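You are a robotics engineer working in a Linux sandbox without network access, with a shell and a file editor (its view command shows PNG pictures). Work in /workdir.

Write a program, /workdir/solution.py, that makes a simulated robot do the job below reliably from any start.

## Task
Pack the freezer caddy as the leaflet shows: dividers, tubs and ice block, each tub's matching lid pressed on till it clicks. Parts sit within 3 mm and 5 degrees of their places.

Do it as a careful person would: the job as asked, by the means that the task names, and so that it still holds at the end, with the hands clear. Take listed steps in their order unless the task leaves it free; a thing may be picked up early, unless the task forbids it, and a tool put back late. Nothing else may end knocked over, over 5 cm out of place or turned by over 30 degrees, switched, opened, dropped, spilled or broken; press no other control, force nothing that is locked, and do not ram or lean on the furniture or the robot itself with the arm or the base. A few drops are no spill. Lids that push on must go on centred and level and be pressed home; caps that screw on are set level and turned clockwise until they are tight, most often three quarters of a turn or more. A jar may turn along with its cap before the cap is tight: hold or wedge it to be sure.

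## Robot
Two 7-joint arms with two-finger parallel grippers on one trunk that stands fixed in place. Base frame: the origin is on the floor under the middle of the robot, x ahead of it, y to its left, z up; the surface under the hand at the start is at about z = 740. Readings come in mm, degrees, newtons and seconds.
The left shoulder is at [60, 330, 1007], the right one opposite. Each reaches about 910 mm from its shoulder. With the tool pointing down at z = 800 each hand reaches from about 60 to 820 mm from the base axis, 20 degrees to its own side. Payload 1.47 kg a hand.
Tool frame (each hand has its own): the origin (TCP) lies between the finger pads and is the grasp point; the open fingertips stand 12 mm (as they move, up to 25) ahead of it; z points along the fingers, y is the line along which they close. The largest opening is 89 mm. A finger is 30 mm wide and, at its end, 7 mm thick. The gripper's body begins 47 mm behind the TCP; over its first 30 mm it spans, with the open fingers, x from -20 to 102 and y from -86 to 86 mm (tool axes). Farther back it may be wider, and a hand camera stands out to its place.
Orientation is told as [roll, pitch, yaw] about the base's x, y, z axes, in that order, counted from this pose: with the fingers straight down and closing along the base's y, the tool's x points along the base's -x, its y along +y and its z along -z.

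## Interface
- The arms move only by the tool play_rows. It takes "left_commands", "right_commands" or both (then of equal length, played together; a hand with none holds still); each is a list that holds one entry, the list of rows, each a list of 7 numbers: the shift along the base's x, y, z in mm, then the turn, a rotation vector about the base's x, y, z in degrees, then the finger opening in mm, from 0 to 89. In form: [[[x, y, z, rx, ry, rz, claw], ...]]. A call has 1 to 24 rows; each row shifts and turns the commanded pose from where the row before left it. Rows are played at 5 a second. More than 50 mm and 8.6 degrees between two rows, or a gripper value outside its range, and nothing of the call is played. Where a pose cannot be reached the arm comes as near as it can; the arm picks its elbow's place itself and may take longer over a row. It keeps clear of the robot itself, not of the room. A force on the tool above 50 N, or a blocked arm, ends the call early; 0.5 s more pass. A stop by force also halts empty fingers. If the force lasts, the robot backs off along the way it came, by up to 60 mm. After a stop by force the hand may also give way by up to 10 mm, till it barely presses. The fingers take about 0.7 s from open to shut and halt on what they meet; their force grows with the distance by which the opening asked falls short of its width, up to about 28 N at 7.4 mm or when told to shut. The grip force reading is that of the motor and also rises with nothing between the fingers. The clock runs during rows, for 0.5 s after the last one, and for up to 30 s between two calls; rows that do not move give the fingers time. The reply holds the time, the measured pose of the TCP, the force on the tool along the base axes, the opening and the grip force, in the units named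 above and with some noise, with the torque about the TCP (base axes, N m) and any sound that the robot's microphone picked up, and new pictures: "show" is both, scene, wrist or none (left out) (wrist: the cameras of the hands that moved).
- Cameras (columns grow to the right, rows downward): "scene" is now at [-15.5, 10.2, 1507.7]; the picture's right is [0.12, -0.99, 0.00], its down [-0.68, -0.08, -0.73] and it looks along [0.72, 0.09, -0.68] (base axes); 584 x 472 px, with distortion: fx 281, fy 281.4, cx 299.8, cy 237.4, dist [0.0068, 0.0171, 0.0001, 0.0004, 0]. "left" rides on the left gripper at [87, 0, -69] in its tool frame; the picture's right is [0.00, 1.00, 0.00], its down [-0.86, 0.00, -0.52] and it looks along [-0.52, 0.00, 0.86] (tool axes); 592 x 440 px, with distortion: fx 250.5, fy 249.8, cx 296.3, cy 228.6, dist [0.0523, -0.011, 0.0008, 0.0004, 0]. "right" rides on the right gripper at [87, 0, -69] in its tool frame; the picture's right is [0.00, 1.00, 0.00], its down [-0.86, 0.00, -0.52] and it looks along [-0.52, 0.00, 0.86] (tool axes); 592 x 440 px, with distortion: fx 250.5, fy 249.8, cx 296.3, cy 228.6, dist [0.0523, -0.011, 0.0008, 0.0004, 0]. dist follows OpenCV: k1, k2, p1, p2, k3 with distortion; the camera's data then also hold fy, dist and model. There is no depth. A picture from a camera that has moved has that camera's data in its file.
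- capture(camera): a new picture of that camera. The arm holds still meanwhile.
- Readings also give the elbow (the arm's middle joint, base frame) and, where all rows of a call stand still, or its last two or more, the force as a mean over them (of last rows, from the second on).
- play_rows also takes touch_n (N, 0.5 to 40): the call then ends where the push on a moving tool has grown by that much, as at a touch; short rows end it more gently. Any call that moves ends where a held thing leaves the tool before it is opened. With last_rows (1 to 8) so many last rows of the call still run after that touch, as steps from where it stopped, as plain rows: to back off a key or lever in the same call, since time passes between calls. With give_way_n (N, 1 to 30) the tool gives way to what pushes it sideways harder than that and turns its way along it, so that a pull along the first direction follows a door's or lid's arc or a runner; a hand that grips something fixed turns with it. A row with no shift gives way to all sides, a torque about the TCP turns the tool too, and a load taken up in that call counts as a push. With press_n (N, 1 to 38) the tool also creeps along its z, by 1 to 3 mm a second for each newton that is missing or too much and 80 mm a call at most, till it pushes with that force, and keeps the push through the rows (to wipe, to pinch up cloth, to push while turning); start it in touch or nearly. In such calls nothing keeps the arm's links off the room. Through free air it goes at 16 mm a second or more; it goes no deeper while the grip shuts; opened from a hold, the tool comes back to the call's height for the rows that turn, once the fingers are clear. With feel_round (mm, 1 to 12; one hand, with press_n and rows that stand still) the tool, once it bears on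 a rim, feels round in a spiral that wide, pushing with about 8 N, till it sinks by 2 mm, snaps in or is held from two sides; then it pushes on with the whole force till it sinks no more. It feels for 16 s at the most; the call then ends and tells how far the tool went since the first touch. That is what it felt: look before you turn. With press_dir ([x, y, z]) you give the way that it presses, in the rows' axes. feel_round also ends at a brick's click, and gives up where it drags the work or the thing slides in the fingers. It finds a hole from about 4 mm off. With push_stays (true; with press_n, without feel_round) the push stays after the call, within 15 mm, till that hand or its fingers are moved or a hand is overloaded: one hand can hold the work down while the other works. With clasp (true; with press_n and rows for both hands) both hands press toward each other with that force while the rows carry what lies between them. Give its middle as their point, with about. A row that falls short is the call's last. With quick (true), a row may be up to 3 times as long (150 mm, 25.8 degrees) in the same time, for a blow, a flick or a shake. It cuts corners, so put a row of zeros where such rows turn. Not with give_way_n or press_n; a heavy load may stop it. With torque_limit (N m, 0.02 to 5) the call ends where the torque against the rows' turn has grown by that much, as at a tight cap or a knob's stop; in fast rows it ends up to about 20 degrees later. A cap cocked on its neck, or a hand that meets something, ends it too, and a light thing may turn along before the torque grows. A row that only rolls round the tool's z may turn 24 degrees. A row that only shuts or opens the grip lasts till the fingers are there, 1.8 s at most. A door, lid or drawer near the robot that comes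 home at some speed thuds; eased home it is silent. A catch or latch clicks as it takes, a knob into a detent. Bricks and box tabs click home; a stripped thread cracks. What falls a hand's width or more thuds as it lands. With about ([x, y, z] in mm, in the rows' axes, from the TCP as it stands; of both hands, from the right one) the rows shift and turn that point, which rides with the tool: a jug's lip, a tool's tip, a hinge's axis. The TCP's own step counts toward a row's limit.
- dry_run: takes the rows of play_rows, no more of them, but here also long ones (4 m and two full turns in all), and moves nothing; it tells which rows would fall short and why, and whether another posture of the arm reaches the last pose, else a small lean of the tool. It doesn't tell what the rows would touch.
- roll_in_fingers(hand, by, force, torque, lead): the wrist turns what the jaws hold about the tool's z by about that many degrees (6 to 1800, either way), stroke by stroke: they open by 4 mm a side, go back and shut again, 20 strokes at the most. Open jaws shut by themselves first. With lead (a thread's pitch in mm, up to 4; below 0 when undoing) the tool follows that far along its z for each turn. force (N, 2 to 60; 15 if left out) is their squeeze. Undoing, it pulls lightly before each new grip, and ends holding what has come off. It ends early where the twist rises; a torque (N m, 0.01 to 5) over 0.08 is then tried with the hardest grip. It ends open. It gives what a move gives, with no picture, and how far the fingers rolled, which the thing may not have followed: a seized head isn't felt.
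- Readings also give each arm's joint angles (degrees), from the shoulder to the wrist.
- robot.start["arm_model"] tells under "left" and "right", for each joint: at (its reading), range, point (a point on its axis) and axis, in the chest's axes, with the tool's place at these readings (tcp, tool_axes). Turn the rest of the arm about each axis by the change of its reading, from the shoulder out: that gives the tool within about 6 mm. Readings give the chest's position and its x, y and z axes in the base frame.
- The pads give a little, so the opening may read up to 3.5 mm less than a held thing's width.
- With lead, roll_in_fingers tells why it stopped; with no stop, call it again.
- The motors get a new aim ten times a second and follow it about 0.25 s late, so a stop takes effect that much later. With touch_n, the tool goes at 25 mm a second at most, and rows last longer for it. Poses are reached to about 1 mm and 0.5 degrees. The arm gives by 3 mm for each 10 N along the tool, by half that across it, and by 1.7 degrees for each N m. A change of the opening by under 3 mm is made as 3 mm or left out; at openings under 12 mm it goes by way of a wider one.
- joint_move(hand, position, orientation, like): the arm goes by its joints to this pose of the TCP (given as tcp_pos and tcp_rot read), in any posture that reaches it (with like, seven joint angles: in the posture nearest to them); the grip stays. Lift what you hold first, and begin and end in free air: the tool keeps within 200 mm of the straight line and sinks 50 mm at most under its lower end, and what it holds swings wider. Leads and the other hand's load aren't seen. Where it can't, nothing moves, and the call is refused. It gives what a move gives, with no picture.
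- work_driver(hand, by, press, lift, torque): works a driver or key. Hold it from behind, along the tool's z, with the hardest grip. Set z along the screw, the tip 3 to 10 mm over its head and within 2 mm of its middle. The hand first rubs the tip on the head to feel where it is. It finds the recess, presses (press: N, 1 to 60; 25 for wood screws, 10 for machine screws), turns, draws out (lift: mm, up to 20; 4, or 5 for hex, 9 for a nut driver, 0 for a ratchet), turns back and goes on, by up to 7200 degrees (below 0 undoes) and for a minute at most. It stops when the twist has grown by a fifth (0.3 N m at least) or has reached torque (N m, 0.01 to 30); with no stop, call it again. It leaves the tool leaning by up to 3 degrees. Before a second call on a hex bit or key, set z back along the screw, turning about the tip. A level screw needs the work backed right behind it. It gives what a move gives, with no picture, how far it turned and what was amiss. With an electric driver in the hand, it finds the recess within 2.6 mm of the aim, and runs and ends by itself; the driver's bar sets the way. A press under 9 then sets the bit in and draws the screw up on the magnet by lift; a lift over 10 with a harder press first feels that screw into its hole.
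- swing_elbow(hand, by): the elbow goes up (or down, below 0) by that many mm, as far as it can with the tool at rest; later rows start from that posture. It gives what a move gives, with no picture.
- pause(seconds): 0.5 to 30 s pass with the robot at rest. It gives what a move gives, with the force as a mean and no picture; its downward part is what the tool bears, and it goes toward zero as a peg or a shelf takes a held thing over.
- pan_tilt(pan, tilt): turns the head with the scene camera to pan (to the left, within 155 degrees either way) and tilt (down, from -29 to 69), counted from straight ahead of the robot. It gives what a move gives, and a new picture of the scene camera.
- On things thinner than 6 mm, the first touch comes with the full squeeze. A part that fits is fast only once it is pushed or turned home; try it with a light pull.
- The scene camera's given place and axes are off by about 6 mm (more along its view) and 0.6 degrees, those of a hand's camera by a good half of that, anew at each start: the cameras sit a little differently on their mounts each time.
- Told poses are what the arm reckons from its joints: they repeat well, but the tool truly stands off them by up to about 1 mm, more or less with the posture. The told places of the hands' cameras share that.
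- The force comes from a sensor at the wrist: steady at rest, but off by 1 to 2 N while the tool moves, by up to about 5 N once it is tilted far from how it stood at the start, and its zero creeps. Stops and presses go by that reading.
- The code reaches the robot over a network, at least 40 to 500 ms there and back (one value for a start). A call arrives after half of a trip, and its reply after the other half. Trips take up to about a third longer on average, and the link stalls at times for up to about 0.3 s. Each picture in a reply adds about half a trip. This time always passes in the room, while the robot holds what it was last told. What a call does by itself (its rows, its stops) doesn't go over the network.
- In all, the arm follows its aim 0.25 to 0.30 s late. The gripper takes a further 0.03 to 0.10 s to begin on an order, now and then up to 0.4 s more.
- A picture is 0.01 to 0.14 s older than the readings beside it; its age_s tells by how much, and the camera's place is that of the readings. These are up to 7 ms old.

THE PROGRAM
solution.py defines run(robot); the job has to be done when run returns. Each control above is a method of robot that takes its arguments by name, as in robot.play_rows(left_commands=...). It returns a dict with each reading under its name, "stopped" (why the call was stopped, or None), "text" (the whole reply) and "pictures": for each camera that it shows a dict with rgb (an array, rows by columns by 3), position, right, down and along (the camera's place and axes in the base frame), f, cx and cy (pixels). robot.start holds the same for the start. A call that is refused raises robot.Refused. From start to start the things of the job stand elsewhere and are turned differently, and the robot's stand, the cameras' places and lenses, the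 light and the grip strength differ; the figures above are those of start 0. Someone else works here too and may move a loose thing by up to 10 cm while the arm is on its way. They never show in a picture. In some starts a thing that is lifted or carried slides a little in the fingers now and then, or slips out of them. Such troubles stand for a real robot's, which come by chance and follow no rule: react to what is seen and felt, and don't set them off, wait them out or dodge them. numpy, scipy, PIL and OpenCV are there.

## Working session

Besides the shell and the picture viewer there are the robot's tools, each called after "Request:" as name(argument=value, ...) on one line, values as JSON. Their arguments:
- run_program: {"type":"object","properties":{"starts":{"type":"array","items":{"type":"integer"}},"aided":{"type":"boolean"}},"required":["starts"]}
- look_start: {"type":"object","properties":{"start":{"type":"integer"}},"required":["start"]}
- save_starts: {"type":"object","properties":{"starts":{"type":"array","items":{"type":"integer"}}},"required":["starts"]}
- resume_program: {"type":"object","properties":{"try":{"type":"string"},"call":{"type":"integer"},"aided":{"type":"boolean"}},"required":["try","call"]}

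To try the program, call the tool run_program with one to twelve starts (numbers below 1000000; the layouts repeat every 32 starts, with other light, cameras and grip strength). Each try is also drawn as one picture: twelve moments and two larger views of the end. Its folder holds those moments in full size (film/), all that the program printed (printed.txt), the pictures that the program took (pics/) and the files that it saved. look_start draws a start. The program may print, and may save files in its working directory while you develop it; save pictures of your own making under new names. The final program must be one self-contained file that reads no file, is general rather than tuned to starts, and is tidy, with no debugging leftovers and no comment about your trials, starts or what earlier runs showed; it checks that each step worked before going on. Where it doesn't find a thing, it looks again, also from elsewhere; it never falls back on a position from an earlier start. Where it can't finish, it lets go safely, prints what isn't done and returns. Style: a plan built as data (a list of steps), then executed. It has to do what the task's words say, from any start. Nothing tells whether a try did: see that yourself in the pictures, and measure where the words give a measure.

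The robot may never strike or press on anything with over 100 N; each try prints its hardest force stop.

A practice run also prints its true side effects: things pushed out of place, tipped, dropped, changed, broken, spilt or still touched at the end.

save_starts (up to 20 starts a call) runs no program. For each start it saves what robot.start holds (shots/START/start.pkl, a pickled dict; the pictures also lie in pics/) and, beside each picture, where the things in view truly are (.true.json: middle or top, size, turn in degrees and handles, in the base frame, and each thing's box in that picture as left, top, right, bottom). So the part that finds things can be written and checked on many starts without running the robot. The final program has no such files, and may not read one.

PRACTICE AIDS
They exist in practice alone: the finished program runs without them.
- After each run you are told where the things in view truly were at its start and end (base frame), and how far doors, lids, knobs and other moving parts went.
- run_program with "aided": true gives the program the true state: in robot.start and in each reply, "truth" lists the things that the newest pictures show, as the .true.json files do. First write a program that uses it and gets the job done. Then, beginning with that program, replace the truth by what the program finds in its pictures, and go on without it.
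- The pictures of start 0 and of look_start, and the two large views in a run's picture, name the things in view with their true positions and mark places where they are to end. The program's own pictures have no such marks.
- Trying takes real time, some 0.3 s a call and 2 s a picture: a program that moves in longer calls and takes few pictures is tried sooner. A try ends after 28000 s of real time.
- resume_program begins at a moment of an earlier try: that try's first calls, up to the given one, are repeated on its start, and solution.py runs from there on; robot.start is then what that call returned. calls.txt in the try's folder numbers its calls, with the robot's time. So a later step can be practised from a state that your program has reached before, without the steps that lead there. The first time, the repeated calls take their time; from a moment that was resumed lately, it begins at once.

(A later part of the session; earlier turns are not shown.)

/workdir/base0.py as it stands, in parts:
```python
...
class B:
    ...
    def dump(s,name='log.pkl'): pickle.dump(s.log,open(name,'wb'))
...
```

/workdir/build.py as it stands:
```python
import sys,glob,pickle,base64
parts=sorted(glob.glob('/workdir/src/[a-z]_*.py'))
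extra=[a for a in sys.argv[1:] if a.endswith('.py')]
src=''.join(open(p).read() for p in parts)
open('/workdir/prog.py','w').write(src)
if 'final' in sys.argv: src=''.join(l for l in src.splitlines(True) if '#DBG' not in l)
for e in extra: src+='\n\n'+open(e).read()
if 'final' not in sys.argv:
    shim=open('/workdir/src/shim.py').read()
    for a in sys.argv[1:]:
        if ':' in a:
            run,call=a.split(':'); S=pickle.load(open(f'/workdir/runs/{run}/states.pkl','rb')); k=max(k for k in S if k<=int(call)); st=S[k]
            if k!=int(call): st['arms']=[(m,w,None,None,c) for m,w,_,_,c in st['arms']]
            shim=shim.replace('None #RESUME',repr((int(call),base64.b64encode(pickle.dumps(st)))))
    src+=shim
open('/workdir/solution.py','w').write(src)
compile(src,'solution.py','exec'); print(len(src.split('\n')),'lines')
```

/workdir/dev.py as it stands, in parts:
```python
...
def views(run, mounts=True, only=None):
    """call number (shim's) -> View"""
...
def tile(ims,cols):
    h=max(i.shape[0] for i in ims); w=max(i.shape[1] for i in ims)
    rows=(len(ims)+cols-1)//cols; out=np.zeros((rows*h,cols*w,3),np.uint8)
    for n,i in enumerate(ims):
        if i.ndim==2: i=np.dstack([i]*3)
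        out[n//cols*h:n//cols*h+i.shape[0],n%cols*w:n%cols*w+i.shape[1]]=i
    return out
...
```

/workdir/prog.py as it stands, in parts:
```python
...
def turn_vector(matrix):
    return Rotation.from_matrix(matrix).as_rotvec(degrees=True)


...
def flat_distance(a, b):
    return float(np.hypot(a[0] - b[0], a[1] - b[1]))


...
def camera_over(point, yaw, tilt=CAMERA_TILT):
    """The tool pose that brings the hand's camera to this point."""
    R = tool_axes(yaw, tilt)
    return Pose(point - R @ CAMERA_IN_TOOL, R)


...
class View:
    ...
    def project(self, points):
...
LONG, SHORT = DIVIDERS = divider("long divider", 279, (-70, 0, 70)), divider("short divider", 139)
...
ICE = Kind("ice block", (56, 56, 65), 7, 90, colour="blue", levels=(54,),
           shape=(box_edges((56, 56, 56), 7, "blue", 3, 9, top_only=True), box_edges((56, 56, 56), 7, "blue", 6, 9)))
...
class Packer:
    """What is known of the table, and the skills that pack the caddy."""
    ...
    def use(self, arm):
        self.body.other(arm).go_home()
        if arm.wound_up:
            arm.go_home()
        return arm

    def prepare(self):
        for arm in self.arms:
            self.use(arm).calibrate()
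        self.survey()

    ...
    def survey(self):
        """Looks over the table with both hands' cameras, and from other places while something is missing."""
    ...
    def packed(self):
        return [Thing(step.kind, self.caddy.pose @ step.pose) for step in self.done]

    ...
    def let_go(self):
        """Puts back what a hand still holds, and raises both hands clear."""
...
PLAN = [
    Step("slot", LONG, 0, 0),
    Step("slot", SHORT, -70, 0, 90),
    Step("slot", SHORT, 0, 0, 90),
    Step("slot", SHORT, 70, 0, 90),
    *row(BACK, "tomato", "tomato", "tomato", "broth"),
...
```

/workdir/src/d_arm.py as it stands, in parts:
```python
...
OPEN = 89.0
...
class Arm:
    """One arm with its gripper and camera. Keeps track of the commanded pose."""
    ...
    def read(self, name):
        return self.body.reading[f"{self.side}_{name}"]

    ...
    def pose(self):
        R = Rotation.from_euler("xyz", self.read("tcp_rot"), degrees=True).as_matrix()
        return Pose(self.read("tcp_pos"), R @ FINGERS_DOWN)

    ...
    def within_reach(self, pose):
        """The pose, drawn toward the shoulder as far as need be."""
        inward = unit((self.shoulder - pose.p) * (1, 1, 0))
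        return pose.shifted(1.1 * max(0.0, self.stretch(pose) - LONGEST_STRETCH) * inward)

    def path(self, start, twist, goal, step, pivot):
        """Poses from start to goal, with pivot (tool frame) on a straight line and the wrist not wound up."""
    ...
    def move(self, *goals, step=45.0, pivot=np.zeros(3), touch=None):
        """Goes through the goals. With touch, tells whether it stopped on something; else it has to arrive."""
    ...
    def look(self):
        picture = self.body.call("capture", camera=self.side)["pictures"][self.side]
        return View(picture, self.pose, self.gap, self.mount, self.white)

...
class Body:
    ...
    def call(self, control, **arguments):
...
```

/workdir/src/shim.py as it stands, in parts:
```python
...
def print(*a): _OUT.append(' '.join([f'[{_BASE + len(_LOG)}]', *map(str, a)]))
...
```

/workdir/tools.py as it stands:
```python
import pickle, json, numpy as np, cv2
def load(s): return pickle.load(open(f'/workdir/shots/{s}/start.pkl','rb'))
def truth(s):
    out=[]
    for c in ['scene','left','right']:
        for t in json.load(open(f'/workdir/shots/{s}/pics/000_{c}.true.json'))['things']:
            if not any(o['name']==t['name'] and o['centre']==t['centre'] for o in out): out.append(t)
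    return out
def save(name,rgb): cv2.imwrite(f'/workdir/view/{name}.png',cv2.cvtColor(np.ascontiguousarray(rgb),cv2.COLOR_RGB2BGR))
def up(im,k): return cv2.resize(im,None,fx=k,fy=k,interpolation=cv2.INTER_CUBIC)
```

```bash
cd /workdir && cat > hook.py <<'EOF'
# practice hook: lets go of the part somewhere on its way
_DROP = {"at": None}
_play = Arm.play
def _play2(self, poses, **options):
    at = _DROP["at"]
    if at is None or self.read("grasp_force") < 12 or self.gap < 2 or flat_distance(poses[-1].p, self.aim.p) < 40:
        return _play(self, poses, **options)
    _DROP["at"] = None
    k = int(at * (len(poses) - 1)); poses = poses[:k + 4][:24]; wide = min(89.0, self.gap + 10)
    rows = [[*(b.p - a.p).tolist(), *turn_vector(b.R @ a.R.T).tolist(), float(self.claw if i < k else wide)]
            for i, (a, b) in enumerate(zip([self.aim] + poses, poses))]
    self.body.call("play_rows", **{f"{self.side}_commands": [rows]})
    self.aim, self.claw = self.pose, wide
    print("DROPPED", self.side, "at %.2f" % at, self.pose.p)
    return f"stopped in row 1 ({self.side} hand): the held thing left the tool"
Arm.play = _play2
EOF
cat > exp6.py <<'EOF'
def run(robot):
    p = Packer(robot, PLAN); p.prepare(); p.missing = lambda: []
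    rng = np.random.default_rng(int(abs(robot.start["left_tcp_pos"][0] * 1000 + robot.start["right_tcp_pos"][1] * 10)))
    seen, empty = [], set()
    for i, step in enumerate(PLAN):
        print("STEP", i, step)
        drop = rng.random() < (0.25 if step.kind is LONG else 0.3 if step.kind is SHORT else 1 if step.kind is ICE else 0.5)
        drop |= (step.x, step.y) in empty
        for attempt in range(2):
            _DROP["at"] = rng.uniform(0.1, 0.85) if drop else None
            try:
                getattr(p, step.skill)(step); break
            except Trouble as trouble:
                print(f"trouble with {step}: {trouble}")
                try:
                    arm = p.load and p.load.arm
                    if "left the tool" in str(trouble): p.load = None
                    p.let_go()
                    if "left the tool" not in str(trouble):
                        if attempt == 0 and "not where it was" in str(trouble):
                            p.survey(); continue
                        break
                    arm.claw = OPEN
                    arm.move(arm.within_reach(camera_over(np.r_[np.clip(arm.pose.p[0], 420, 700), min(arm.pose.p[1], 450), 1040], 180)))
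                    arm.look()
                    word = step.kind.name.split()[-1]
                    known = [t.pose.p for t in p.loose + p.packed()] + seen
                    new = [t for t in p.body.reading["truth"] if t["name"].split()[-1] == word and (t["tilt"] > 8 or all(flat_distance(t["centre"], k) > 7 for k in known))
                           and all(flat_distance(t["centre"], k) > 7 for k in seen)]
                    print("FELL", step.kind.name, [(t["name"], t["centre"], t["tilt"]) for t in new])
                    seen += [t["centre"] for t in new]
                    if new:
                        c = np.array(min(new, key=lambda t: flat_distance(t["centre"], arm.pose.p))["centre"])
                        arm = p.use(p.body.left if c[1] > 0 else p.body.right); arm.claw = OPEN
                        for dx, dy in ((0, 130), (80, 0), (0, -130), (-130, 0), (0, 0)):
                            arm.move(arm.within_reach(camera_over(np.array([np.clip(c[0] + dx, 380, 800), min(c[1] + dy, 490), 945]), 180)))
                            arm.look(); print("CLOSE", step.kind.name, c)
                except Trouble as again:
                    print("again", again)
                break
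        if step not in p.done: empty.add((step.x, step.y)) if step.skill == "stand" else None
    p.survey()
EOF
python3 build.py hook.py exp6.py
```

```text
1348 lines
```

Request:
run_program(starts=[20,22,23,25,26,27,28,29,30,31,6,15], aided=true)

```text
start 20: the program ran to its end; ended at 741 s after 482 calls; force stops 0; side effects: none; picture: runs/019_start20/film.png
truly, at the start (base frame, mm): freezer caddy middle [612.0, 9.0, 758.0], turned -92.0 degrees; long divider middle [796.0, 0.0, 762.0], turned -90.0 degrees; short divider middle [724.0, 78.0, 762.0], turned -90.0 degrees; short divider middle [724.0, -78.0, 762.0], turned -90.0 degrees; short divider middle [760.0, -78.0, 762.0], turned -90.0 degrees; frozen tomato tub middle [657.0, 325.0, 772.0], turned -87.0 degrees; frozen tomato tub middle [559.0, 410.0, 772.0], turned -87.0 degrees; frozen tomato tub middle [750.0, 343.0, 772.0], turned 108.0 degrees; frozen broth tub middle [541.0, 328.0, 772.0], turned -9.0 degrees; frozen spinach tub middle [663.0, 234.0, 772.0], turned -87.0 degrees; frozen spinach tub middle [745.0, 421.0, 772.0], turned -87.0 degrees; frozen broth tub middle [652.0, 416.0, 772.0], turned -87.0 degrees; ice block middle [570.0, 228.0, 776.0], turned -87.0 degrees; tub lid middle [577.0, -436.0, 750.0], turned -74.0 degrees; tub lid middle [625.0, -300.0, 750.0], turned -114.0 degrees; tub lid middle [725.0, -318.0, 750.0], turned -83.0 degrees
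truly, at the end (base frame, mm): freezer caddy middle [615.0, 7.0, 758.0], turned -92.0 degrees; long divider middle [615.0, 6.0, 762.0], turned -92.0 degrees; short divider middle [617.0, 77.0, 762.0], turned -2.0 degrees; short divider middle [601.0, -68.0, 776.0], turned -132.0 degrees; short divider middle [758.0, -77.0, 762.0], turned -90.0 degrees; frozen tomato tub middle [746.0, 354.0, 769.0], turned -167.0 degrees; frozen tomato tub middle [650.0, 40.0, 772.0], turned -74.0 degrees; frozen tomato tub middle [729.0, 293.0, 772.0], turned 103.0 degrees; frozen broth tub middle [573.0, 105.0, 772.0], turned -39.0 degrees; frozen spinach tub middle [651.0, 221.0, 772.0], turned -91.0 degrees; frozen spinach tub middle [659.0, 298.0, 769.0], turned -154.0 degrees; frozen broth tub middle [579.0, -28.0, 772.0], turned -114.0 degrees; ice block middle [473.0, 112.0, 768.0], turned -99.0 degrees; tub lid middle [562.0, -359.0, 750.0], turned -49.0 degrees; tub lid middle [650.0, 40.0, 799.0], turned -87.0 degrees; tub lid middle [647.0, -89.0, 750.0], turned -57.0 degrees

start 22: the program ran to its end; ended at 727 s after 430 calls; force stops 0; side effects: none; picture: runs/019_start22/film.png
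truly, at the start (base frame, mm): freezer caddy middle [546.0, 106.0, 758.0], turned -89.0 degrees; long divider middle [743.0, 115.0, 762.0], turned -89.0 degrees; short divider middle [670.0, 192.0, 762.0], turned -89.0 degrees; short divider middle [672.0, 36.0, 762.0], turned -89.0 degrees; short divider middle [708.0, 36.0, 762.0], turned -89.0 degrees; frozen tomato tub middle [696.0, 425.0, 772.0], turned 111.0 degrees; frozen tomato tub middle [514.0, 508.0, 772.0], turned -87.0 degrees; frozen tomato tub middle [724.0, 323.0, 772.0], turned -83.0 degrees; frozen broth tub middle [519.0, 418.0, 772.0], turned -87.0 degrees; frozen spinach tub middle [614.0, 384.0, 772.0], turned -153.0 degrees; frozen spinach tub middle [723.0, 516.0, 772.0], turned -58.0 degrees; frozen broth tub middle [607.0, 514.0, 772.0], turned -87.0 degrees; ice block middle [524.0, 327.0, 776.0], turned -87.0 degrees; tub lid middle [489.0, -305.0, 750.0], turned -95.0 degrees; tub lid middle [595.0, -196.0, 750.0], turned -173.0 degrees; tub lid middle [683.0, -232.0, 750.0], turned -95.0 degrees
truly, at the end (base frame, mm): freezer caddy middle [487.0, -43.0, 758.0], turned -76.0 degrees; long divider middle [487.0, -43.0, 762.0], turned -76.0 degrees; short divider middle [504.0, -111.0, 762.0], turned 14.0 degrees; short divider middle [671.0, 36.0, 762.0], turned -91.0 degrees; short divider middle [487.0, -43.0, 762.0], turned 14.0 degrees; frozen tomato tub middle [720.0, 274.0, 766.0], turned 85.0 degrees; frozen tomato tub middle [416.0, 498.0, 765.0], turned -111.0 degrees; frozen tomato tub middle [640.0, 247.0, 765.0], turned -154.0 degrees; frozen broth tub middle [543.0, 517.0, 769.0], turned 67.0 degrees; frozen spinach tub middle [615.0, 385.0, 772.0], turned -153.0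 degrees; frozen spinach tub middle [657.0, 477.0, 772.0], turned -57.0 degrees; frozen broth tub middle [582.0, 340.0, 772.0], turned -79.0 degrees; ice block middle [466.0, -98.0, 800.0], turned -76.0 degrees; tub lid middle [505.0, -300.0, 759.0], turned -89.0 degrees; tub lid middle [545.0, -254.0, 750.0], turned 174.0 degrees; tub lid middle [626.0, -235.0, 757.0], turned -68.0 degrees
(f"the {self.side} arm fell short by {np.linalg.norm(shift):.0f} mm "
                  f"and {np.linalg.norm(angle):.0f} degrees")
<run_path>.Trouble: the right arm fell short by 54 mm and 0 degrees

start 23: the program ran to its end; ended at 825 s after 514 calls; force stops 0; side effects: none; picture: runs/019_start23/film.png
truly, at the start (base frame, mm): freezer caddy middle [535.0, -41.0, 758.0], turned 3.0 degrees; long divider middle [796.0, 0.0, 762.0], turned -90.0 degrees; short divider middle [724.0, 78.0, 762.0], turned -90.0 degrees; short divider middle [724.0, -78.0, 762.0], turned -90.0 degrees; short divider middle [760.0, -78.0, 762.0], turned -90.0 degrees; frozen tomato tub middle [660.0, 326.0, 772.0], turned -86.0 degrees; frozen tomato tub middle [537.0, 417.0, 772.0], turned -154.0 degrees; frozen tomato tub middle [759.0, 336.0, 772.0], turned -160.0 degrees; frozen broth tub middle [571.0, 308.0, 772.0], turned -88.0 degrees; frozen spinach tub middle [728.0, 228.0, 772.0], turned -81.0 degrees; frozen spinach tub middle [747.0, 423.0, 772.0], turned -86.0 degrees; frozen broth tub middle [655.0, 417.0, 772.0], turned -86.0 degrees; ice block middle [573.0, 229.0, 776.0], turned -86.0 degrees; tub lid middle [536.0, -433.0, 750.0], turned -92.0 degrees; tub lid middle [688.0, -257.0, 750.0], turned 27.0 degrees; tub lid middle [717.0, -389.0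, 750.0], turned 7.0 degrees
truly, at the end (base frame, mm): freezer caddy middle [534.0, -41.0, 758.0], turned 3.0 degrees; long divider middle [565.0, -62.0, 764.0], turned -10.0 degrees; short divider middle [722.0, 78.0, 762.0], turned -90.0 degrees; short divider middle [636.0, -33.0, 769.0], turned -80.0 degrees; short divider middle [463.0, -45.0, 771.0], turned -87.0 degrees; frozen tomato tub middle [661.0, 339.0, 772.0], turned -90.0 degrees; frozen tomato tub middle [616.0, 139.0, 765.0], turned 120.0 degrees; frozen tomato tub middle [655.0, 284.0, 772.0], turned -112.0 degrees; frozen broth tub middle [497.0, -8.0, 772.0], turned -135.0 degrees; frozen spinach tub middle [727.0, 229.0, 772.0], turned -81.0 degrees; frozen spinach tub middle [644.0, 211.0, 772.0], turned -155.0 degrees; frozen broth tub middle [697.0, 423.0, 769.0], turned 43.0 degrees; ice block middle [398.0, 107.0, 768.0], turned 112.0 degrees; tub lid middle [519.0, -380.0, 757.0], turned -97.0 degrees; tub lid middle [650.0, -197.0, 753.0], turned 17.0 degrees; tub lid middle [680.0, -318.0, 750.0], turned -69.0 degrees

start 25: the program ran to its end; ended at 697 s after 449 calls; force stops 0; side effects: none; picture: runs/019_start25/film.png
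truly, at the start (base frame, mm): freezer caddy middle [541.0, -57.0, 758.0], turned -93.0 degrees; long divider middle [737.0, -55.0, 762.0], turned -91.0 degrees; short divider middle [667.0, 24.0, 762.0], turned -91.0 degrees; short divider middle [664.0, -131.0, 762.0], turned -91.0 degrees; short divider middle [700.0, -132.0, 762.0], turned -91.0 degrees; frozen tomato tub middle [607.0, 256.0, 772.0], turned -91.0 degrees; frozen tomato tub middle [515.0, 348.0, 772.0], turned -91.0 degrees; frozen tomato tub middle [691.0, 230.0, 772.0], turned 101.0 degrees; frozen broth tub middle [514.0, 257.0, 772.0], turned -91.0 degrees; frozen spinach tub middle [605.0, 165.0, 772.0], turned -91.0 degrees; frozen spinach tub middle [701.0, 345.0, 772.0], turned -91.0 degrees; frozen broth tub middle [602.0, 363.0, 772.0], turned 10.0 degrees; ice block middle [512.0, 166.0, 776.0], turned -91.0 degrees; tub lid middle [492.0, -488.0, 750.0], turned -3.0 degrees; tub lid middle [721.0, -302.0, 750.0], turned 154.0 degrees; tub lid middle [679.0, -447.0, 750.0], turned 168.0 degrees
truly, at the end (base frame, mm): freezer caddy middle [543.0, -60.0, 758.0], turned -93.0 degrees; long divider middle [543.0, -59.0, 762.0], turned -93.0 degrees; short divider middle [547.0, 10.0, 762.0], turned -3.0 degrees; short divider middle [543.0, -59.0, 762.0], turned 177.0 degrees; short divider middle [540.0, -129.0, 762.0], turned 177.0 degrees; frozen tomato tub middle [585.0, -103.0, 772.0], turned 149.0 degrees; frozen tomato tub middle [584.0, 44.0, 772.0], turned -121.0 degrees; frozen broth tub middle [567.0, -158.0, 772.0], turned -3.0 degrees; frozen spinach tub middle [568.0, 109.0, 776.0], turned -100.0 degrees; frozen spinach tub middle [565.0, 215.0, 772.0], turned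 -123.0 degrees; frozen broth tub middle [507.0, -93.0, 772.0], turned -37.0 degrees; ice block middle [404.0, -124.0, 768.0], turned -60.0 degrees; tub lid middle [527.0, -250.0, 755.0], turned 115.0 degrees; tub lid middle [581.0, -26.0, 798.0], turned 161.0 degrees; tub lid middle [663.0, -174.0, 764.0], turned -65.0 degrees; tub lid middle [599.0, -485.0, 750.0], turned -93.0 degrees
(f"the {self.side} arm fell short by {np.linalg.norm(shift):.0f} mm "
                  f"and {np.linalg.norm(angle):.0f} degrees")
<run_path>.Trouble: the right arm fell short by 55 mm and 0 degrees

start 26: the program ran to its end; ended at 876 s after 456 calls; force stops 0; side effects: none; picture: runs/019_start26/film.png
truly, at the start (base frame, mm): freezer caddy middle [523.0, -4.0, 758.0], turned 93.0 degrees; long divider middle [787.0, 2.0, 762.0], turned -87.0 degrees; short divider middle [711.0, 76.0, 762.0], turned -87.0 degrees; short divider middle [719.0, -80.0, 762.0], turned -87.0 degrees; short divider middle [755.0, -78.0, 762.0], turned -87.0 degrees; frozen tomato tub middle [663.0, 331.0, 772.0], turned -93.0 degrees; frozen tomato tub middle [575.0, 426.0, 772.0], turned -93.0 degrees; frozen tomato tub middle [757.0, 261.0, 772.0], turned -38.0 degrees; frozen broth tub middle [570.0, 335.0, 772.0], turned -93.0 degrees; frozen spinach tub middle [670.0, 254.0, 772.0], turned -102.0 degrees; frozen spinach tub middle [780.0, 351.0, 772.0], turned -28.0 degrees; frozen broth tub middle [668.0, 422.0, 772.0], turned -93.0 degrees; ice block middle [564.0, 256.0, 776.0], turned -68.0 degrees; tub lid middle [567.0, -403.0, 750.0], turned -90.0 degrees; tub lid middle [660.0, -221.0, 750.0], turned -90.0 degrees; tub lid middle [755.0, -258.0, 750.0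], turned 53.0 degrees
truly, at the end (base frame, mm): freezer caddy middle [552.0, -53.0, 758.0], turned 87.0 degrees; long divider middle [647.0, -8.0, 742.0], turned -93.0 degrees; short divider middle [556.0, 17.0, 762.0], turned -3.0 degrees; short divider middle [552.0, -53.0, 762.0], turned 177.0 degrees; short divider middle [549.0, -123.0, 762.0], turned 177.0 degrees; frozen tomato tub middle [602.0, 58.0, 772.0], turned -170.0 degrees; frozen tomato tub middle [719.0, 65.0, 769.0], turned 117.0 degrees; frozen broth tub middle [515.0, -85.0, 772.0], turned -135.0 degrees; frozen spinach tub middle [513.0, 61.0, 772.0], turned -152.0 degrees; frozen spinach tub middle [585.0, 169.0, 765.0], turned -99.0 degrees; frozen broth tub middle [582.0, -159.0, 772.0], turned 179.0 degrees; ice block middle [535.0, -18.0, 789.0], turned -3.0 degrees; tub lid middle [563.0, -371.0, 757.0], turned -71.0 degrees; tub lid middle [687.0, -134.0, 748.0], turned -103.0 degrees; tub lid middle [598.0, -29.0, 798.0], turned 85.0 degrees; tub lid middle [585.0, -90.0, 750.0], turned 139.0 degrees

start 27: the program ran to its end; ended at 539 s after 338 calls; force stops 0; side effects: none; picture: runs/019_start27/film.png
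truly, at the start (base frame, mm): freezer caddy middle [482.0, 4.0, 758.0], turned 14.0 degrees; long divider middle [746.0, 0.0, 762.0], turned -90.0 degrees; short divider middle [674.0, 78.0, 762.0], turned -90.0 degrees; short divider middle [674.0, -78.0, 762.0], turned -90.0 degrees; short divider middle [710.0, -78.0, 762.0], turned -90.0 degrees; frozen tomato tub middle [601.0, 334.0, 772.0], turned -95.0 degrees; frozen tomato tub middle [516.0, 432.0, 772.0], turned -95.0 degrees; frozen tomato tub middle [713.0, 285.0, 772.0], turned -102.0 degrees; frozen broth tub middle [508.0, 341.0, 772.0], turned -95.0 degrees; frozen spinach tub middle [640.0, 262.0, 772.0], turned 175.0 degrees; frozen spinach tub middle [719.0, 384.0, 772.0], turned 64.0 degrees; frozen broth tub middle [608.0, 424.0, 772.0], turned -95.0 degrees; ice block middle [501.0, 250.0, 776.0], turned -95.0 degrees; tub lid middle [524.0, -396.0, 750.0], turned -89.0 degrees; tub lid middle [679.0, -210.0, 750.0], turned 73.0 degrees; tub lid middle [709.0, -303.0, 750.0], turned -89.0 degrees
truly, at the end (base frame, mm): freezer caddy middle [482.0, 4.0, 758.0], turned 14.0 degrees; long divider middle [482.0, 4.0, 762.0], turned -166.0 degrees; short divider middle [550.0, 20.0, 762.0], turned -76.0 degrees; short divider middle [506.0, -3.0, 781.0], turned -77.0 degrees; short divider middle [686.0, -69.0, 762.0], turned -89.0 degrees; frozen tomato tub middle [592.0, -7.0, 772.0], turned 164.0 degrees; frozen tomato tub middle [457.0, -39.0, 772.0], turned -171.0 degrees; frozen tomato tub middle [713.0, 286.0, 772.0], turned -101.0 degrees; frozen broth tub middle [508.0, 341.0, 772.0], turned -95.0 degrees; frozen spinach tub middle [640.0, 262.0, 772.0], turned 175.0 degrees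; frozen spinach tub middle [719.0, 384.0, 772.0], turned 64.0 degrees; frozen broth tub middle [389.0, -56.0, 772.0], turned -51.0 degrees; ice block middle [501.0, 250.0, 776.0], turned -95.0 degrees; tub lid middle [461.0, -345.0, 753.0], turned -30.0 degrees; tub lid middle [658.0, -195.0, 753.0], turned 70.0 degrees; tub lid middle [587.0, -102.0, 746.0], turned -63.0 degrees
"the {self.side} arm fell short by {np.linalg.norm(shift):.0f} mm "
                  f"and {np.linalg.norm(angle):.0f} degrees")
<run_path>.Trouble: the right arm fell short by 150 mm and 55 degrees

start 28: the program ran to its end; ended at 836 s after 473 calls; force stops 0; side effects: none; picture: runs/019_start28/film.png
truly, at the start (base frame, mm): freezer caddy middle [546.0, -61.0, 758.0], turned -86.0 degrees; long divider middle [791.0, -36.0, 762.0], turned -92.0 degrees; short divider middle [721.0, 45.0, 762.0], turned -92.0 degrees; short divider middle [716.0, -111.0, 762.0], turned -92.0 degrees; short divider middle [752.0, -112.0, 762.0], turned -92.0 degrees; frozen tomato tub middle [707.0, 269.0, 772.0], turned 5.0 degrees; frozen tomato tub middle [581.0, 365.0, 772.0], turned 14.0 degrees; frozen tomato tub middle [745.0, 187.0, 772.0], turned -94.0 degrees; frozen broth tub middle [565.0, 290.0, 772.0], turned -94.0 degrees; frozen spinach tub middle [658.0, 176.0, 772.0], turned -148.0 degrees; frozen spinach tub middle [757.0, 369.0, 772.0], turned -94.0 degrees; frozen broth tub middle [664.0, 375.0, 772.0], turned -94.0 degrees; ice block middle [559.0, 199.0, 776.0], turned -94.0 degrees; tub lid middle [536.0, -455.0, 750.0], turned -90.0 degrees; tub lid middle [629.0, -274.0, 750.0], turned -90.0 degrees; tub lid middle [740.0, -289.0, 750.0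], turned -88.0 degrees
truly, at the end (base frame, mm): freezer caddy middle [547.0, -61.0, 758.0], turned -85.0 degrees; long divider middle [547.0, -61.0, 762.0], turned -85.0 degrees; short divider middle [673.0, 21.0, 742.0], turned -79.0 degrees; short divider middle [541.0, 9.0, 762.0], turned -175.0 degrees; short divider middle [552.0, -130.0, 762.0], turned -175.0 degrees; frozen tomato tub middle [631.0, 115.0, 765.0], turned -29.0 degrees; frozen tomato tub middle [586.0, -94.0, 772.0], turned -127.0 degrees; frozen tomato tub middle [576.0, 41.0, 769.0], turned -86.0 degrees; frozen broth tub middle [591.0, -163.0, 772.0], turned -130.0 degrees; frozen spinach tub middle [658.0, 177.0, 772.0], turned -148.0 degrees; frozen spinach tub middle [757.0, 369.0, 772.0], turned -94.0 degrees; frozen broth tub middle [637.0, 311.0, 772.0], turned -103.0 degrees; ice block middle [506.0, 121.0, 773.0], turned -90.0 degrees; tub lid middle [586.0, -94.0, 798.0], turned 5.0 degrees; tub lid middle [617.0, -257.0, 753.0], turned -107.0 degrees; tub lid middle [682.0, -183.0, 748.0], turned -80.0 degrees
641, in move
    raise Trouble(f"the {self.side} arm was {stopped}")
<run_path>.Trouble: the left arm was stopped in row 3 (left hand): the arm was blocked; the commanded pose is now the measured one

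start 29: the program ran to its end; ended at 810 s after 474 calls; force stops 0; side effects: none; picture: runs/019_start29/film.png
truly, at the start (base frame, mm): freezer caddy middle [582.0, 28.0, 758.0], turned -93.0 degrees; long divider middle [779.0, 38.0, 762.0], turned -91.0 degrees; short divider middle [708.0, 118.0, 762.0], turned -91.0 degrees; short divider middle [705.0, -38.0, 762.0], turned -91.0 degrees; short divider middle [741.0, -39.0, 762.0], turned -91.0 degrees; frozen tomato tub middle [685.0, 363.0, 772.0], turned 76.0 degrees; frozen tomato tub middle [588.0, 432.0, 772.0], turned 89.0 degrees; frozen tomato tub middle [778.0, 294.0, 772.0], turned -83.0 degrees; frozen broth tub middle [567.0, 362.0, 772.0], turned -90.0 degrees; frozen spinach tub middle [660.0, 271.0, 772.0], turned -90.0 degrees; frozen spinach tub middle [771.0, 386.0, 772.0], turned 172.0 degrees; frozen broth tub middle [660.0, 453.0, 772.0], turned -90.0 degrees; ice block middle [567.0, 271.0, 776.0], turned -90.0 degrees; tub lid middle [770.0, -179.0, 750.0], turned -170.0 degrees; tub lid middle [660.0, -185.0, 750.0], turned -91.0 degrees; tub lid middle [757.0, -265.0, 750.0], turned -81.0 degrees
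truly, at the end (base frame, mm): freezer caddy middle [583.0, 27.0, 758.0], turned -92.0 degrees; long divider middle [583.0, 26.0, 762.0], turned -92.0 degrees; short divider middle [586.0, 97.0, 762.0], turned -2.0 degrees; short divider middle [680.0, -33.0, 744.0], turned -91.0 degrees; short divider middle [709.0, -16.0, 758.0], turned -122.0 degrees; frozen tomato tub middle [624.0, 131.0, 772.0], turned 43.0 degrees; frozen tomato tub middle [561.0, 133.0, 772.0], turned 79.0 degrees; frozen tomato tub middle [751.0, 256.0, 772.0], turned -103.0 degrees; frozen broth tub middle [614.0, -81.0, 772.0], turned -110.0 degrees; frozen spinach tub middle [642.0, 279.0, 772.0], turned -83.0 degrees; frozen spinach tub middle [771.0, 386.0, 772.0], turned 172.0 degrees; frozen broth tub middle [658.0, 465.0, 772.0], turned -93.0 degrees; ice block middle [417.0, 81.0, 768.0], turned -98.0 degrees; tub lid middle [718.0, -162.0, 754.0], turned -151.0 degrees; tub lid middle [621.0, -3.0, 750.0], turned -71.0 degrees; tub lid middle [624.0, 131.0, 798.0], turned -48.0 degrees

start 30: the program ran to its end; ended at 333 s after 204 calls; force stops 0; side effects: none; picture: runs/019_start30/film.png
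truly, at the start (base frame, mm): freezer caddy middle [518.0, 155.0, 758.0], turned -101.0 degrees; long divider middle [731.0, 145.0, 762.0], turned -88.0 degrees; short divider middle [655.0, 220.0, 762.0], turned -88.0 degrees; short divider middle [662.0, 64.0, 762.0], turned -88.0 degrees; short divider middle [698.0, 66.0, 762.0], turned -88.0 degrees; frozen tomato tub middle [610.0, 462.0, 772.0], turned -90.0 degrees; frozen tomato tub middle [517.0, 553.0, 772.0], turned -90.0 degrees; frozen tomato tub middle [604.0, 378.0, 772.0], turned 112.0 degrees; frozen broth tub middle [517.0, 462.0, 772.0], turned -90.0 degrees; frozen spinach tub middle [716.0, 456.0, 772.0], turned 46.0 degrees; frozen spinach tub middle [703.0, 553.0, 772.0], turned -90.0 degrees; frozen broth tub middle [610.0, 553.0, 772.0], turned -90.0 degrees; ice block middle [517.0, 371.0, 776.0], turned -90.0 degrees; tub lid middle [491.0, -267.0, 750.0], turned -100.0 degrees; tub lid middle [684.0, -266.0, 750.0], turned 23.0 degrees; tub lid middle [702.0, -136.0, 750.0], turned -8.0 degrees
truly, at the end (base frame, mm): freezer caddy middle [520.0, 152.0, 758.0], turned -101.0 degrees; long divider middle [520.0, 152.0, 762.0], turned -101.0 degrees; short divider middle [506.0, 84.0, 762.0], turned -11.0 degrees; short divider middle [534.0, 221.0, 762.0], turned -11.0 degrees; short divider middle [528.0, 170.0, 782.0], turned 1.0 degrees; frozen tomato tub middle [610.0, 462.0, 772.0], turned -90.0 degrees; frozen tomato tub middle [530.0, 526.0, 772.0], turned -89.0 degrees; frozen tomato tub middle [597.0, 309.0, 767.0], turned 84.0 degrees; frozen broth tub middle [517.0, 462.0, 772.0], turned -90.0 degrees; frozen spinach tub middle [716.0, 456.0, 772.0], turned 46.0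 degrees; frozen spinach tub middle [703.0, 553.0, 772.0], turned -90.0 degrees; frozen broth tub middle [610.0, 553.0, 772.0], turned -90.0 degrees; ice block middle [516.0, 373.0, 776.0], turned -88.0 degrees; tub lid middle [491.0, -267.0, 750.0], turned -100.0 degrees; tub lid middle [684.0, -266.0, 750.0], turned 23.0 degrees; tub lid middle [702.0, -136.0, 750.0], turned -8.0 degrees
f"the {self.side} arm fell short by {np.linalg.norm(shift):.0f} mm "
                  f"and {np.linalg.norm(angle):.0f} degrees")
<run_path>.Trouble: the left arm fell short by 373 mm and 57 degrees

start 31: the program ran to its end; ended at 1029 s after 501 calls; force stops 0; side effects: none; picture: runs/019_start31/film.png
truly, at the start (base frame, mm): freezer caddy middle [517.0, -81.0, 758.0], turned -89.0 degrees; long divider middle [745.0, -40.0, 762.0], turned -87.0 degrees; short divider middle [669.0, 34.0, 762.0], turned -87.0 degrees; short divider middle [677.0, -121.0, 762.0], turned -87.0 degrees; short divider middle [713.0, -120.0, 762.0], turned -87.0 degrees; frozen tomato tub middle [606.0, 278.0, 772.0], turned -84.0 degrees; frozen tomato tub middle [534.0, 357.0, 772.0], turned 28.0 degrees; frozen tomato tub middle [703.0, 394.0, 772.0], turned 15.0 degrees; frozen broth tub middle [505.0, 272.0, 772.0], turned -169.0 degrees; frozen spinach tub middle [615.0, 188.0, 772.0], turned -84.0 degrees; frozen spinach tub middle [682.0, 309.0, 772.0], turned 49.0 degrees; frozen broth tub middle [706.0, 208.0, 772.0], turned -95.0 degrees; ice block middle [522.0, 179.0, 776.0], turned -84.0 degrees; tub lid middle [532.0, -504.0, 750.0], turned 55.0 degrees; tub lid middle [581.0, -308.0, 750.0], turned -85.0 degrees; tub lid middle [702.0, -447.0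, 750.0], turned -173.0 degrees
truly, at the end (base frame, mm): freezer caddy middle [519.0, -81.0, 758.0], turned -89.0 degrees; long divider middle [519.0, -81.0, 762.0], turned -89.0 degrees; short divider middle [518.0, -12.0, 762.0], turned -179.0 degrees; short divider middle [644.0, -119.0, 744.0], turned -92.0 degrees; short divider middle [640.0, -165.0, 748.0], turned -91.0 degrees; frozen tomato tub middle [552.0, 23.0, 772.0], turned 152.0 degrees; frozen tomato tub middle [553.0, -118.0, 772.0], turned -111.0 degrees; frozen tomato tub middle [553.0, -47.0, 772.0], turned -104.0 degrees; frozen broth tub middle [505.0, 272.0, 772.0], turned -169.0 degrees; frozen spinach tub middle [483.0, 23.0, 772.0], turned -113.0 degrees; frozen spinach tub middle [489.0, -65.0, 769.0], turned 26.0 degrees; frozen broth tub middle [555.0, -187.0, 772.0], turned -120.0 degrees; ice block middle [312.0, -132.0, 773.0], turned -113.0 degrees; tub lid middle [528.0, -430.0, 757.0], turned 83.0 degrees; tub lid middle [566.0, -296.0, 753.0], turned -56.0 degrees; tub lid middle [654.0, -359.0, 757.0], turned -159.0 degrees

start 6: the program ran to its end; ended at 708 s after 454 calls; force stops 0; side effects: none; picture: runs/019_start6/film.png
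truly, at the start (base frame, mm): freezer caddy middle [519.0, 46.0, 758.0], turned -100.0 degrees; long divider middle [735.0, 36.0, 762.0], turned -91.0 degrees; short divider middle [665.0, 115.0, 762.0], turned -91.0 degrees; short divider middle [662.0, -41.0, 762.0], turned -91.0 degrees; short divider middle [698.0, -42.0, 762.0], turned -91.0 degrees; frozen tomato tub middle [616.0, 353.0, 772.0], turned -89.0 degrees; frozen tomato tub middle [521.0, 443.0, 772.0], turned -89.0 degrees; frozen tomato tub middle [727.0, 286.0, 772.0], turned -54.0 degrees; frozen broth tub middle [523.0, 352.0, 772.0], turned -89.0 degrees; frozen spinach tub middle [617.0, 262.0, 772.0], turned -89.0 degrees; frozen spinach tub middle [707.0, 395.0, 772.0], turned 143.0 degrees; frozen broth tub middle [614.0, 444.0, 772.0], turned -89.0 degrees; ice block middle [524.0, 261.0, 776.0], turned -89.0 degrees; tub lid middle [483.0, -364.0, 750.0], turned -91.0 degrees; tub lid middle [579.0, -184.0, 750.0], turned -91.0 degrees; tub lid middle [683.0, -183.0, 750.0], turned -134.0 degrees
truly, at the end (base frame, mm): freezer caddy middle [521.0, 45.0, 758.0], turned -100.0 degrees; long divider middle [521.0, 45.0, 762.0], turned -100.0 degrees; short divider middle [656.0, 119.0, 758.0], turned -70.0 degrees; short divider middle [533.0, 114.0, 762.0], turned -10.0 degrees; short divider middle [689.0, -45.0, 770.0], turned -98.0 degrees; frozen tomato tub middle [550.0, 3.0, 772.0], turned 131.0 degrees; frozen tomato tub middle [562.0, 73.0, 772.0], turned 131.0 degrees; frozen tomato tub middle [575.0, 141.0, 772.0], turned -86.0 degrees; frozen broth tub middle [481.0, 17.0, 772.0], turned -120.0 degrees; frozen spinach tub middle [552.0, 212.0, 777.0], turned -113.0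 degrees; frozen spinach tub middle [665.0, 338.0, 772.0], turned 148.0 degrees; frozen broth tub middle [611.0, 387.0, 772.0], turned -110.0 degrees; ice block middle [520.0, 276.0, 776.0], turned -49.0 degrees; tub lid middle [499.0, -222.0, 757.0], turned -47.0 degrees; tub lid middle [575.0, 141.0, 798.0], turned -112.0 degrees; tub lid middle [550.0, 3.0, 798.0], turned -123.0 degrees

start 15: the program ran to its end; ended at 980 s after 484 calls; force stops 0; side effects: none; picture: runs/019_start15/film.png
truly, at the start (base frame, mm): freezer caddy middle [563.0, -15.0, 758.0], turned -101.0 degrees; long divider middle [796.0, 0.0, 762.0], turned -90.0 degrees; short divider middle [724.0, 78.0, 762.0], turned -90.0 degrees; short divider middle [724.0, -78.0, 762.0], turned -90.0 degrees; short divider middle [760.0, -78.0, 762.0], turned -90.0 degrees; frozen tomato tub middle [660.0, 312.0, 772.0], turned -90.0 degrees; frozen tomato tub middle [550.0, 382.0, 772.0], turned 173.0 degrees; frozen tomato tub middle [747.0, 293.0, 772.0], turned -82.0 degrees; frozen broth tub middle [567.0, 312.0, 772.0], turned -90.0 degrees; frozen spinach tub middle [660.0, 221.0, 772.0], turned -90.0 degrees; frozen spinach tub middle [770.0, 382.0, 772.0], turned 28.0 degrees; frozen broth tub middle [660.0, 403.0, 772.0], turned -90.0 degrees; ice block middle [555.0, 231.0, 776.0], turned 108.0 degrees; tub lid middle [535.0, -415.0, 750.0], turned 66.0 degrees; tub lid middle [646.0, -251.0, 750.0], turned -95.0 degrees; tub lid middle [737.0, -297.0, 750.0], turned 134.0 degrees
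truly, at the end (base frame, mm): freezer caddy middle [565.0, -17.0, 758.0], turned -101.0 degrees; long divider middle [564.0, -17.0, 762.0], turned -101.0 degrees; short divider middle [578.0, 52.0, 762.0], turned -11.0 degrees; short divider middle [680.0, -96.0, 742.0], turned -91.0 degrees; short divider middle [701.0, -91.0, 746.0], turned -150.0 degrees; frozen tomato tub middle [619.0, 79.0, 772.0], turned -124.0 degrees; frozen tomato tub middle [593.0, -57.0, 772.0], turned 62.0 degrees; frozen tomato tub middle [612.0, 3.0, 772.0], turned 164.0 degrees; frozen broth tub middle [637.0, 345.0, 769.0], turned 150.0 degrees; frozen spinach tub middle [555.0, 90.0, 772.0], turned -136.0 degrees; frozen spinach tub middle [526.0, 19.0, 772.0], turned 67.0 degrees; frozen broth tub middle [580.0, -126.0, 772.0], turned -141.0 degrees; ice block middle [559.0, 225.0, 776.0], turned 102.0 degrees; tub lid middle [545.0, -190.0, 754.0], turned -64.0 degrees; tub lid middle [612.0, 3.0, 798.0], turned -99.0 degrees; tub lid middle [619.0, 79.0, 798.0], turned 163.0 degrees
```

```bash
cd /workdir; for r in $(ls runs | grep 019); do echo "== $r"; grep -h "trouble with\|again\|unwound" runs/$r/out.txt | grep -v "left the tool" | sed 's/ mm from the caddy.s middle//; s/trouble with the //; s/; the commanded.*//' | cut -c1-170; done
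```

```text
== 019_start15
== 019_start20
[164] short divider at 70, 0: the short divider does not go into its place
[172]    unwound right [-165.5, 34.1, 160.8, 140.3, -11.2, 72.8, -43.5] [4.3, -32.6, -11.2, 140.5, -6.0, 71.8, -48.3] [ 370.4 -379.7  999.9]
[417] green lid at -35, -35: the fingers met something beside the green lid
[442]    unwound right [-171.4, 33.2, 165.3, 140.6, -8.3, 71.9, -46.2] [4.1, -32.7, -10.9, 140.7, -6.2, 71.7, -48.3] [ 370.  -380.   999.8]
== 019_start22
[94] short divider at -70, 0: the short divider does not lie in the fingers as it should
[214] broth tub at 105, 35: the broth tub is not where it was
[312]    unwound right [-174.7, 33.0, 168.1, 140.7, -6.6, 71.8, -47.7] [4.1, -33.0, -10.9, 140.8, -6.3, 71.7, -48.1] [ 369.7 -380.1 1000.7]
[356] spinach tub at -105, -35: the fingers met something beside the spinach tub
[359] spinach tub at -35, -35: the spinach tub is not where it was
[377] again the right arm fell short by 54 mm and 1 degrees
[377] broth tub at 35, -35: no broth tub was found
[378] green lid at -105, -35: the right arm fell short by 413 mm and 54 degrees
[383] green lid at -35, -35: the fingers met something beside the green lid
[388] yellow lid at 35, -35: the right arm fell short by 63 mm and 0 degrees
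== 019_start23
[73]    unwound left [144.5, 34.7, -158.6, 140.3, 12.7, 73.1, -66.5] [4.2, -32.8, -10.9, 140.8, -6.4, 71.6, -48.2] [370.1 379.9 999.7]
[110] short divider at -70, 0: the short divider does not go into its place
[161] short divider at 70, 0: the short divider does not go all the way down
[210] tomato tub at -35, 35: the tomato tub does not go into its place
[261]    unwound left [144.5, 34.6, -158.5, 140.3, 12.4, 72.8, -66.5] [4.2, -32.9, -10.9, 140.8, -6.5, 71.5, -47.9] [ 370.2  380.6 1000. ]
[327] again the right arm fell short by 23 mm and 0 degrees
[331] yellow lid at 105, 35: the fingers met something beside the yellow lid
[360] spinach tub at -105, -35: the spinach tub does not go into its place
[388] broth tub at 35, -35: the broth tub is not where it was
[408]    unwound right [-171.4, 33.2, 165.3, 140.6, -8.3, 72.2, -46.2] [4.2, -32.9, -10.8, 140.8, -6.4, 71.7, -47.8] [ 369.6 -379.6 1000.4]
== 019_start25
[236]    unwound right [-174.4, 33.1, 167.8, 140.8, -6.7, 71.7, -47.5] [4.1, -32.5, -11.0, 140.5, -6.1, 71.9, -48.4] [ 369.9 -380.5  999.7]
[401] green lid at -35, -35: the right arm fell short by 12 mm and 6 degrees
[402] yellow lid at 35, -35: the right arm fell short by 206 mm and 32 degrees
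== 019_start26
[306] yellow lid at 105, 35: the fingers met something beside the yellow lid
[339]    unwound left [-170.8, 33.5, 164.9, 140.7, -8.8, 72.0, -45.8] [4.1, -32.7, -10.8, 140.7, -6.2, 71.7, -48.2] [370.  380.  999.8]
[414] yellow lid at 35, -35: the fingers met something beside the yellow lid
== 019_start27
[86]    unwound right [-165.8, 34.1, 161.0, 140.5, -11.1, 72.6, -43.3] [4.4, -32.6, -11.1, 140.5, -6.2, 71.9, -48.3] [ 370.1 -379.7 1000.4]
[200] tomato tub at -35, 35: the tomato tub does not go into its place
[303] again the right arm fell short by 131 mm and 2 degrees
[306]    unwound right [-162.2, 34.8, 158.0, 140.4, -12.5, 72.9, -41.7] [4.3, -32.5, -11.1, 140.5, -6.1, 71.7, -48.0] [ 370.6 -379.8  999.6]
[326] again the right arm fell short by 64 mm and 0 degrees
[327] spinach tub at -105, -35: the right arm fell short by 159 mm and 54 degrees
[329] spinach tub at -35, -35: the right arm fell short by 157 mm and 54 degrees
[331] broth tub at 35, -35: the right arm fell short by 156 mm and 54 degrees
[333] green lid at -105, -35: the right arm fell short by 155 mm and 55 degrees
[335] green lid at -35, -35: the right arm fell short by 154 mm and 55 degrees
[336] yellow lid at 35, -35: the right arm fell short by 153 mm and 55 degrees
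[337] ice block at 105, -35: the right arm fell short by 152 mm and 55 degrees
== 019_start28
[311] yellow lid at 105, 35: the yellow lid is not where it was
[378] spinach tub at -105, -35: the spinach tub is not where it was
[399]    unwound right [-170.4, 33.4, 164.7, 140.6, -8.9, 72.3, -45.7] [4.2, -32.9, -11.0, 140.8, -6.3, 71.6, -48.0] [ 369.8 -380.3 1000. ]
[401] spinach tub at -105, -35: the spinach tub is not where it was
[403] spinach tub at -35, -35: the spinach tub is not where it was
[423] spinach tub at -35, -35: the spinach tub is not where it was
[445] green lid at -105, -35: the left arm was stopped in row 11 (left hand): the arm was blocked
[446] green lid at -35, -35: the left arm was stopped in row 2 (left hand): the arm was blocked
[472] again the left arm was stopped in row 10 (left hand): the arm was blocked (forearm on something outside)
== 019_start29
[365] spinach tub at -105, -35: the left arm fell short by 19 mm and 2 degrees
[366] again the left arm fell short by 19 mm and 2 degrees
== 019_start30
[179] tomato tub at -35, 35: the tomato tub is not where it was
[190] again the left arm fell short by 30 mm and 0 degrees
[191] tomato tub at 35, 35: the left arm fell short by 380 mm and 55 degrees
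[192] broth tub at 105, 35: the left arm fell short by 379 mm and 55 degrees
[193] red lid at -105, 35: the left arm fell short by 379 mm and 55 degrees
[194] red lid at -35, 35: the left arm fell short by 378 mm and 55 degrees
[195] red lid at 35, 35: the left arm fell short by 377 mm and 55 degrees
[196] yellow lid at 105, 35: the left arm fell short by 377 mm and 55 degrees
[197] spinach tub at -105, -35: the left arm fell short by 375 mm and 56 degrees
[198] spinach tub at -35, -35: the left arm fell short by 375 mm and 56 degrees
[199] broth tub at 35, -35: the left arm fell short by 375 mm and 56 degrees
[200] green lid at -105, -35: the left arm fell short by 375 mm and 56 degrees
[201] green lid at -35, -35: the left arm fell short by 374 mm and 56 degrees
[202] yellow lid at 35, -35: the left arm fell short by 374 mm and 56 degrees
[203] ice block at 105, -35: the left arm fell short by 373 mm and 57 degrees
== 019_start31
[154]    unwound right [-166.5, 34.3, 161.4, 140.7, -10.8, 72.5, -43.9] [4.2, -33.1, -11.0, 140.9, -6.3, 71.5, -48.0] [ 369.5 -380.1  999.8]
[268]    unwound right [-174.0, 32.8, 167.4, 140.5, -7.0, 72.0, -47.5] [4.3, -32.9, -11.0, 140.7, -6.3, 71.6, -48.2] [ 370.5 -379.9 1000.6]
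[294] yellow lid at 105, 35: the fingers met something beside the yellow lid
[340]    unwound right [-165.7, 34.3, 160.9, 140.5, -11.3, 72.7, -43.3] [4.0, -32.8, -10.7, 140.7, -6.2, 71.6, -48.0] [ 370.7 -379.8 1000.6]
[366] broth tub at 35, -35: the broth tub does not go into its place
[377] green lid at -105, -35: the green lid is not where it was
[456] yellow lid at 35, -35: the fingers met something beside the yellow lid
== 019_start6
[237]    unwound left [148.4, 34.0, -161.6, 140.5, 10.6, 72.4, -64.3] [4.3, -32.8, -11.1, 140.7, -6.4, 71.7, -48.1] [ 370.2  380.2 1000.2]
[322] yellow lid at 105, 35: the fingers met something beside the yellow lid
[403] green lid at -35, -35: the fingers met something beside the green lid
[409] yellow lid at 35, -35: the fingers met something beside the yellow lid
```

```bash
cd /workdir && cat > m12.py <<'EOF'
"""collect close views of fallen things -> drops.pkl"""
import re,pickle
from dev import *
out=[]
for run in sorted(glob.glob('runs/019_*')):
    run=os.path.basename(run); groups=[]
    for l in open(f'runs/{run}/out.txt'):
        m=re.match(r'\[(\d+)\] (FELL|CLOSE|DROPPED) (.*)',l)
        if not m: continue
        if m[2]=='DROPPED': at=l
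        elif m[2]=='FELL': groups.append(dict(run=run,call=int(m[1]),kind=m[3].split(' [')[0],calls=[],fell=m[3],at=at))
        else: groups[-1]['calls'].append(int(m[1])); groups[-1]['c']=np.array(m[3].split('[')[1].strip(' ]\n').split(),float)
    V=views(run,only={n for g in groups for n in g['calls']+[g['call']]})
    for g in groups:
        g['views']=[V[n] for n in g['calls']]; g['over']=V[g['call']]
        for v in g['views']+[g['over']]: v.rgb=np.uint8(np.clip(v.rgb+.5,0,255))
        g['truth']=None
        if g['calls']:
            T=[t for v in g['views'] for t in v.truth if t['name'].split()[-1]==g['kind'].split()[-1]]
            g['truth']=min(T[::-1],key=lambda t:np.linalg.norm(t['centre']-g['c']))
        out.append(g)
pickle.dump(out,open('drops.pkl','wb'))
from collections import defaultdict
S=defaultdict(list)
for g in out: S[g['kind'].split()[-1]].append(None if g['truth'] is None else (g['truth']['tilt'],int(g['truth']['foot_top_z'][0])))
for k in S: print(k,len(S[k]),'none',S[k].count(None),sorted(x for x in S[k] if x))
EOF
python3 m12.py
```

```text
divider 16 none 0 [(0, 740), (0, 744), (7, 744), (52, 743), (85, 743), (89, 776), (90, 740), (90, 740), (90, 744), (90, 776), (91, 744), (91, 775), (93, 748), (95, 740), (97, 771), (98, 740)]
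lid 44 none 15 [(0, 740), (0, 744), (0, 744), (0, 744), (0, 756), (4, 740), (6, 743), (7, 743), (7, 743), (7, 749), (8, 743), (13, 738), (13, 741), (13, 742), (14, 741), (14, 741), (14, 741), (14, 742), (16, 737), (16, 741), (18, 737), (18, 740), (18, 743), (160, 735), (164, 737), (176, 739), (180, 744), (180, 744), (180, 758)]
tub 32 none 1 [(0, 744), (0, 744), (0, 744), (0, 744), (0, 744), (0, 744), (0, 744), (0, 744), (0, 744), (0, 744), (0, 744), (0, 744), (0, 744), (0, 744), (0, 744), (13, 742), (14, 742), (25, 784), (42, 738), (57, 732), (64, 778), (77, 730), (85, 725), (85, 726), (85, 728), (85, 730), (85, 735), (85, 737), (86, 726), (86, 726), (90, 733)]
block 10 none 1 [(0, 744), (0, 744), (5, 776), (7, 800), (90, 740), (90, 740), (90, 740), (90, 740), (161, 733)]
```

```bash
cd /workdir && cat > m13.py <<'EOF'
import sys
from dev import *
D=pickle.load(open('drops.pkl','rb'))
def crop(v,c,r=70,k=2):
    px=v.project(np.array(c,float)); im=cv2.copyMakeBorder(np.uint8(v.rgb),200,200,200,200,0); x,y=np.int32(np.clip(px,-100,(692,540)))+200
    return up(np.ascontiguousarray(im[y-r:y+r,x-r:x+r]),k)
if __name__=='__main__':
    sel=[(i,g) for i,g in enumerate(D) if g['truth'] and len(g['views'])==5 and sys.argv[1] in g['kind'] and int(sys.argv[2])<=g['truth']['tilt']<=int(sys.argv[3])][:int(sys.argv[4])]
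    ims=[]
    for i,g in sel:
        print(i,g['run'],g['kind'],g['truth']['centre'],g['truth']['tilt'])
        ims+=[crop(v,g['truth']['centre'],*map(int,sys.argv[5:7])) for v in g['views']]
    save('a',tile(ims,10 if len(sys.argv)>6 and sys.argv[6]=='1' else 5))
EOF
python3 m13.py tub 10 180 14 80 1
```

```text
3 019_start15 spinach tub [555.0, 107.0, 823.0] 64
10 019_start20 tomato tub [690.0, 339.0, 769.0] 85
21 019_start22 tomato tub [643.0, 250.0, 773.0] 57
23 019_start22 tomato tub [720.0, 274.0, 766.0] 86
32 019_start23 tomato tub [616.0, 139.0, 765.0] 85
38 019_start23 spinach tub [644.0, 211.0, 772.0] 77
43 019_start25 broth tub [576.0, -97.0, 825.0] 25
48 019_start25 spinach tub [568.0, 109.0, 776.0] 13
52 019_start26 tomato tub [719.0, 65.0, 769.0] 85
55 019_start26 spinach tub [585.0, 169.0, 765.0] 85
65 019_start28 tomato tub [631.0, 115.0, 765.0] 86
66 019_start28 tomato tub [574.0, 51.0, 769.0] 85
75 019_start29 tomato tub [550.0, 132.0, 779.0] 42
85 019_start30 tomato tub [597.0, 309.0, 767.0] 90
```

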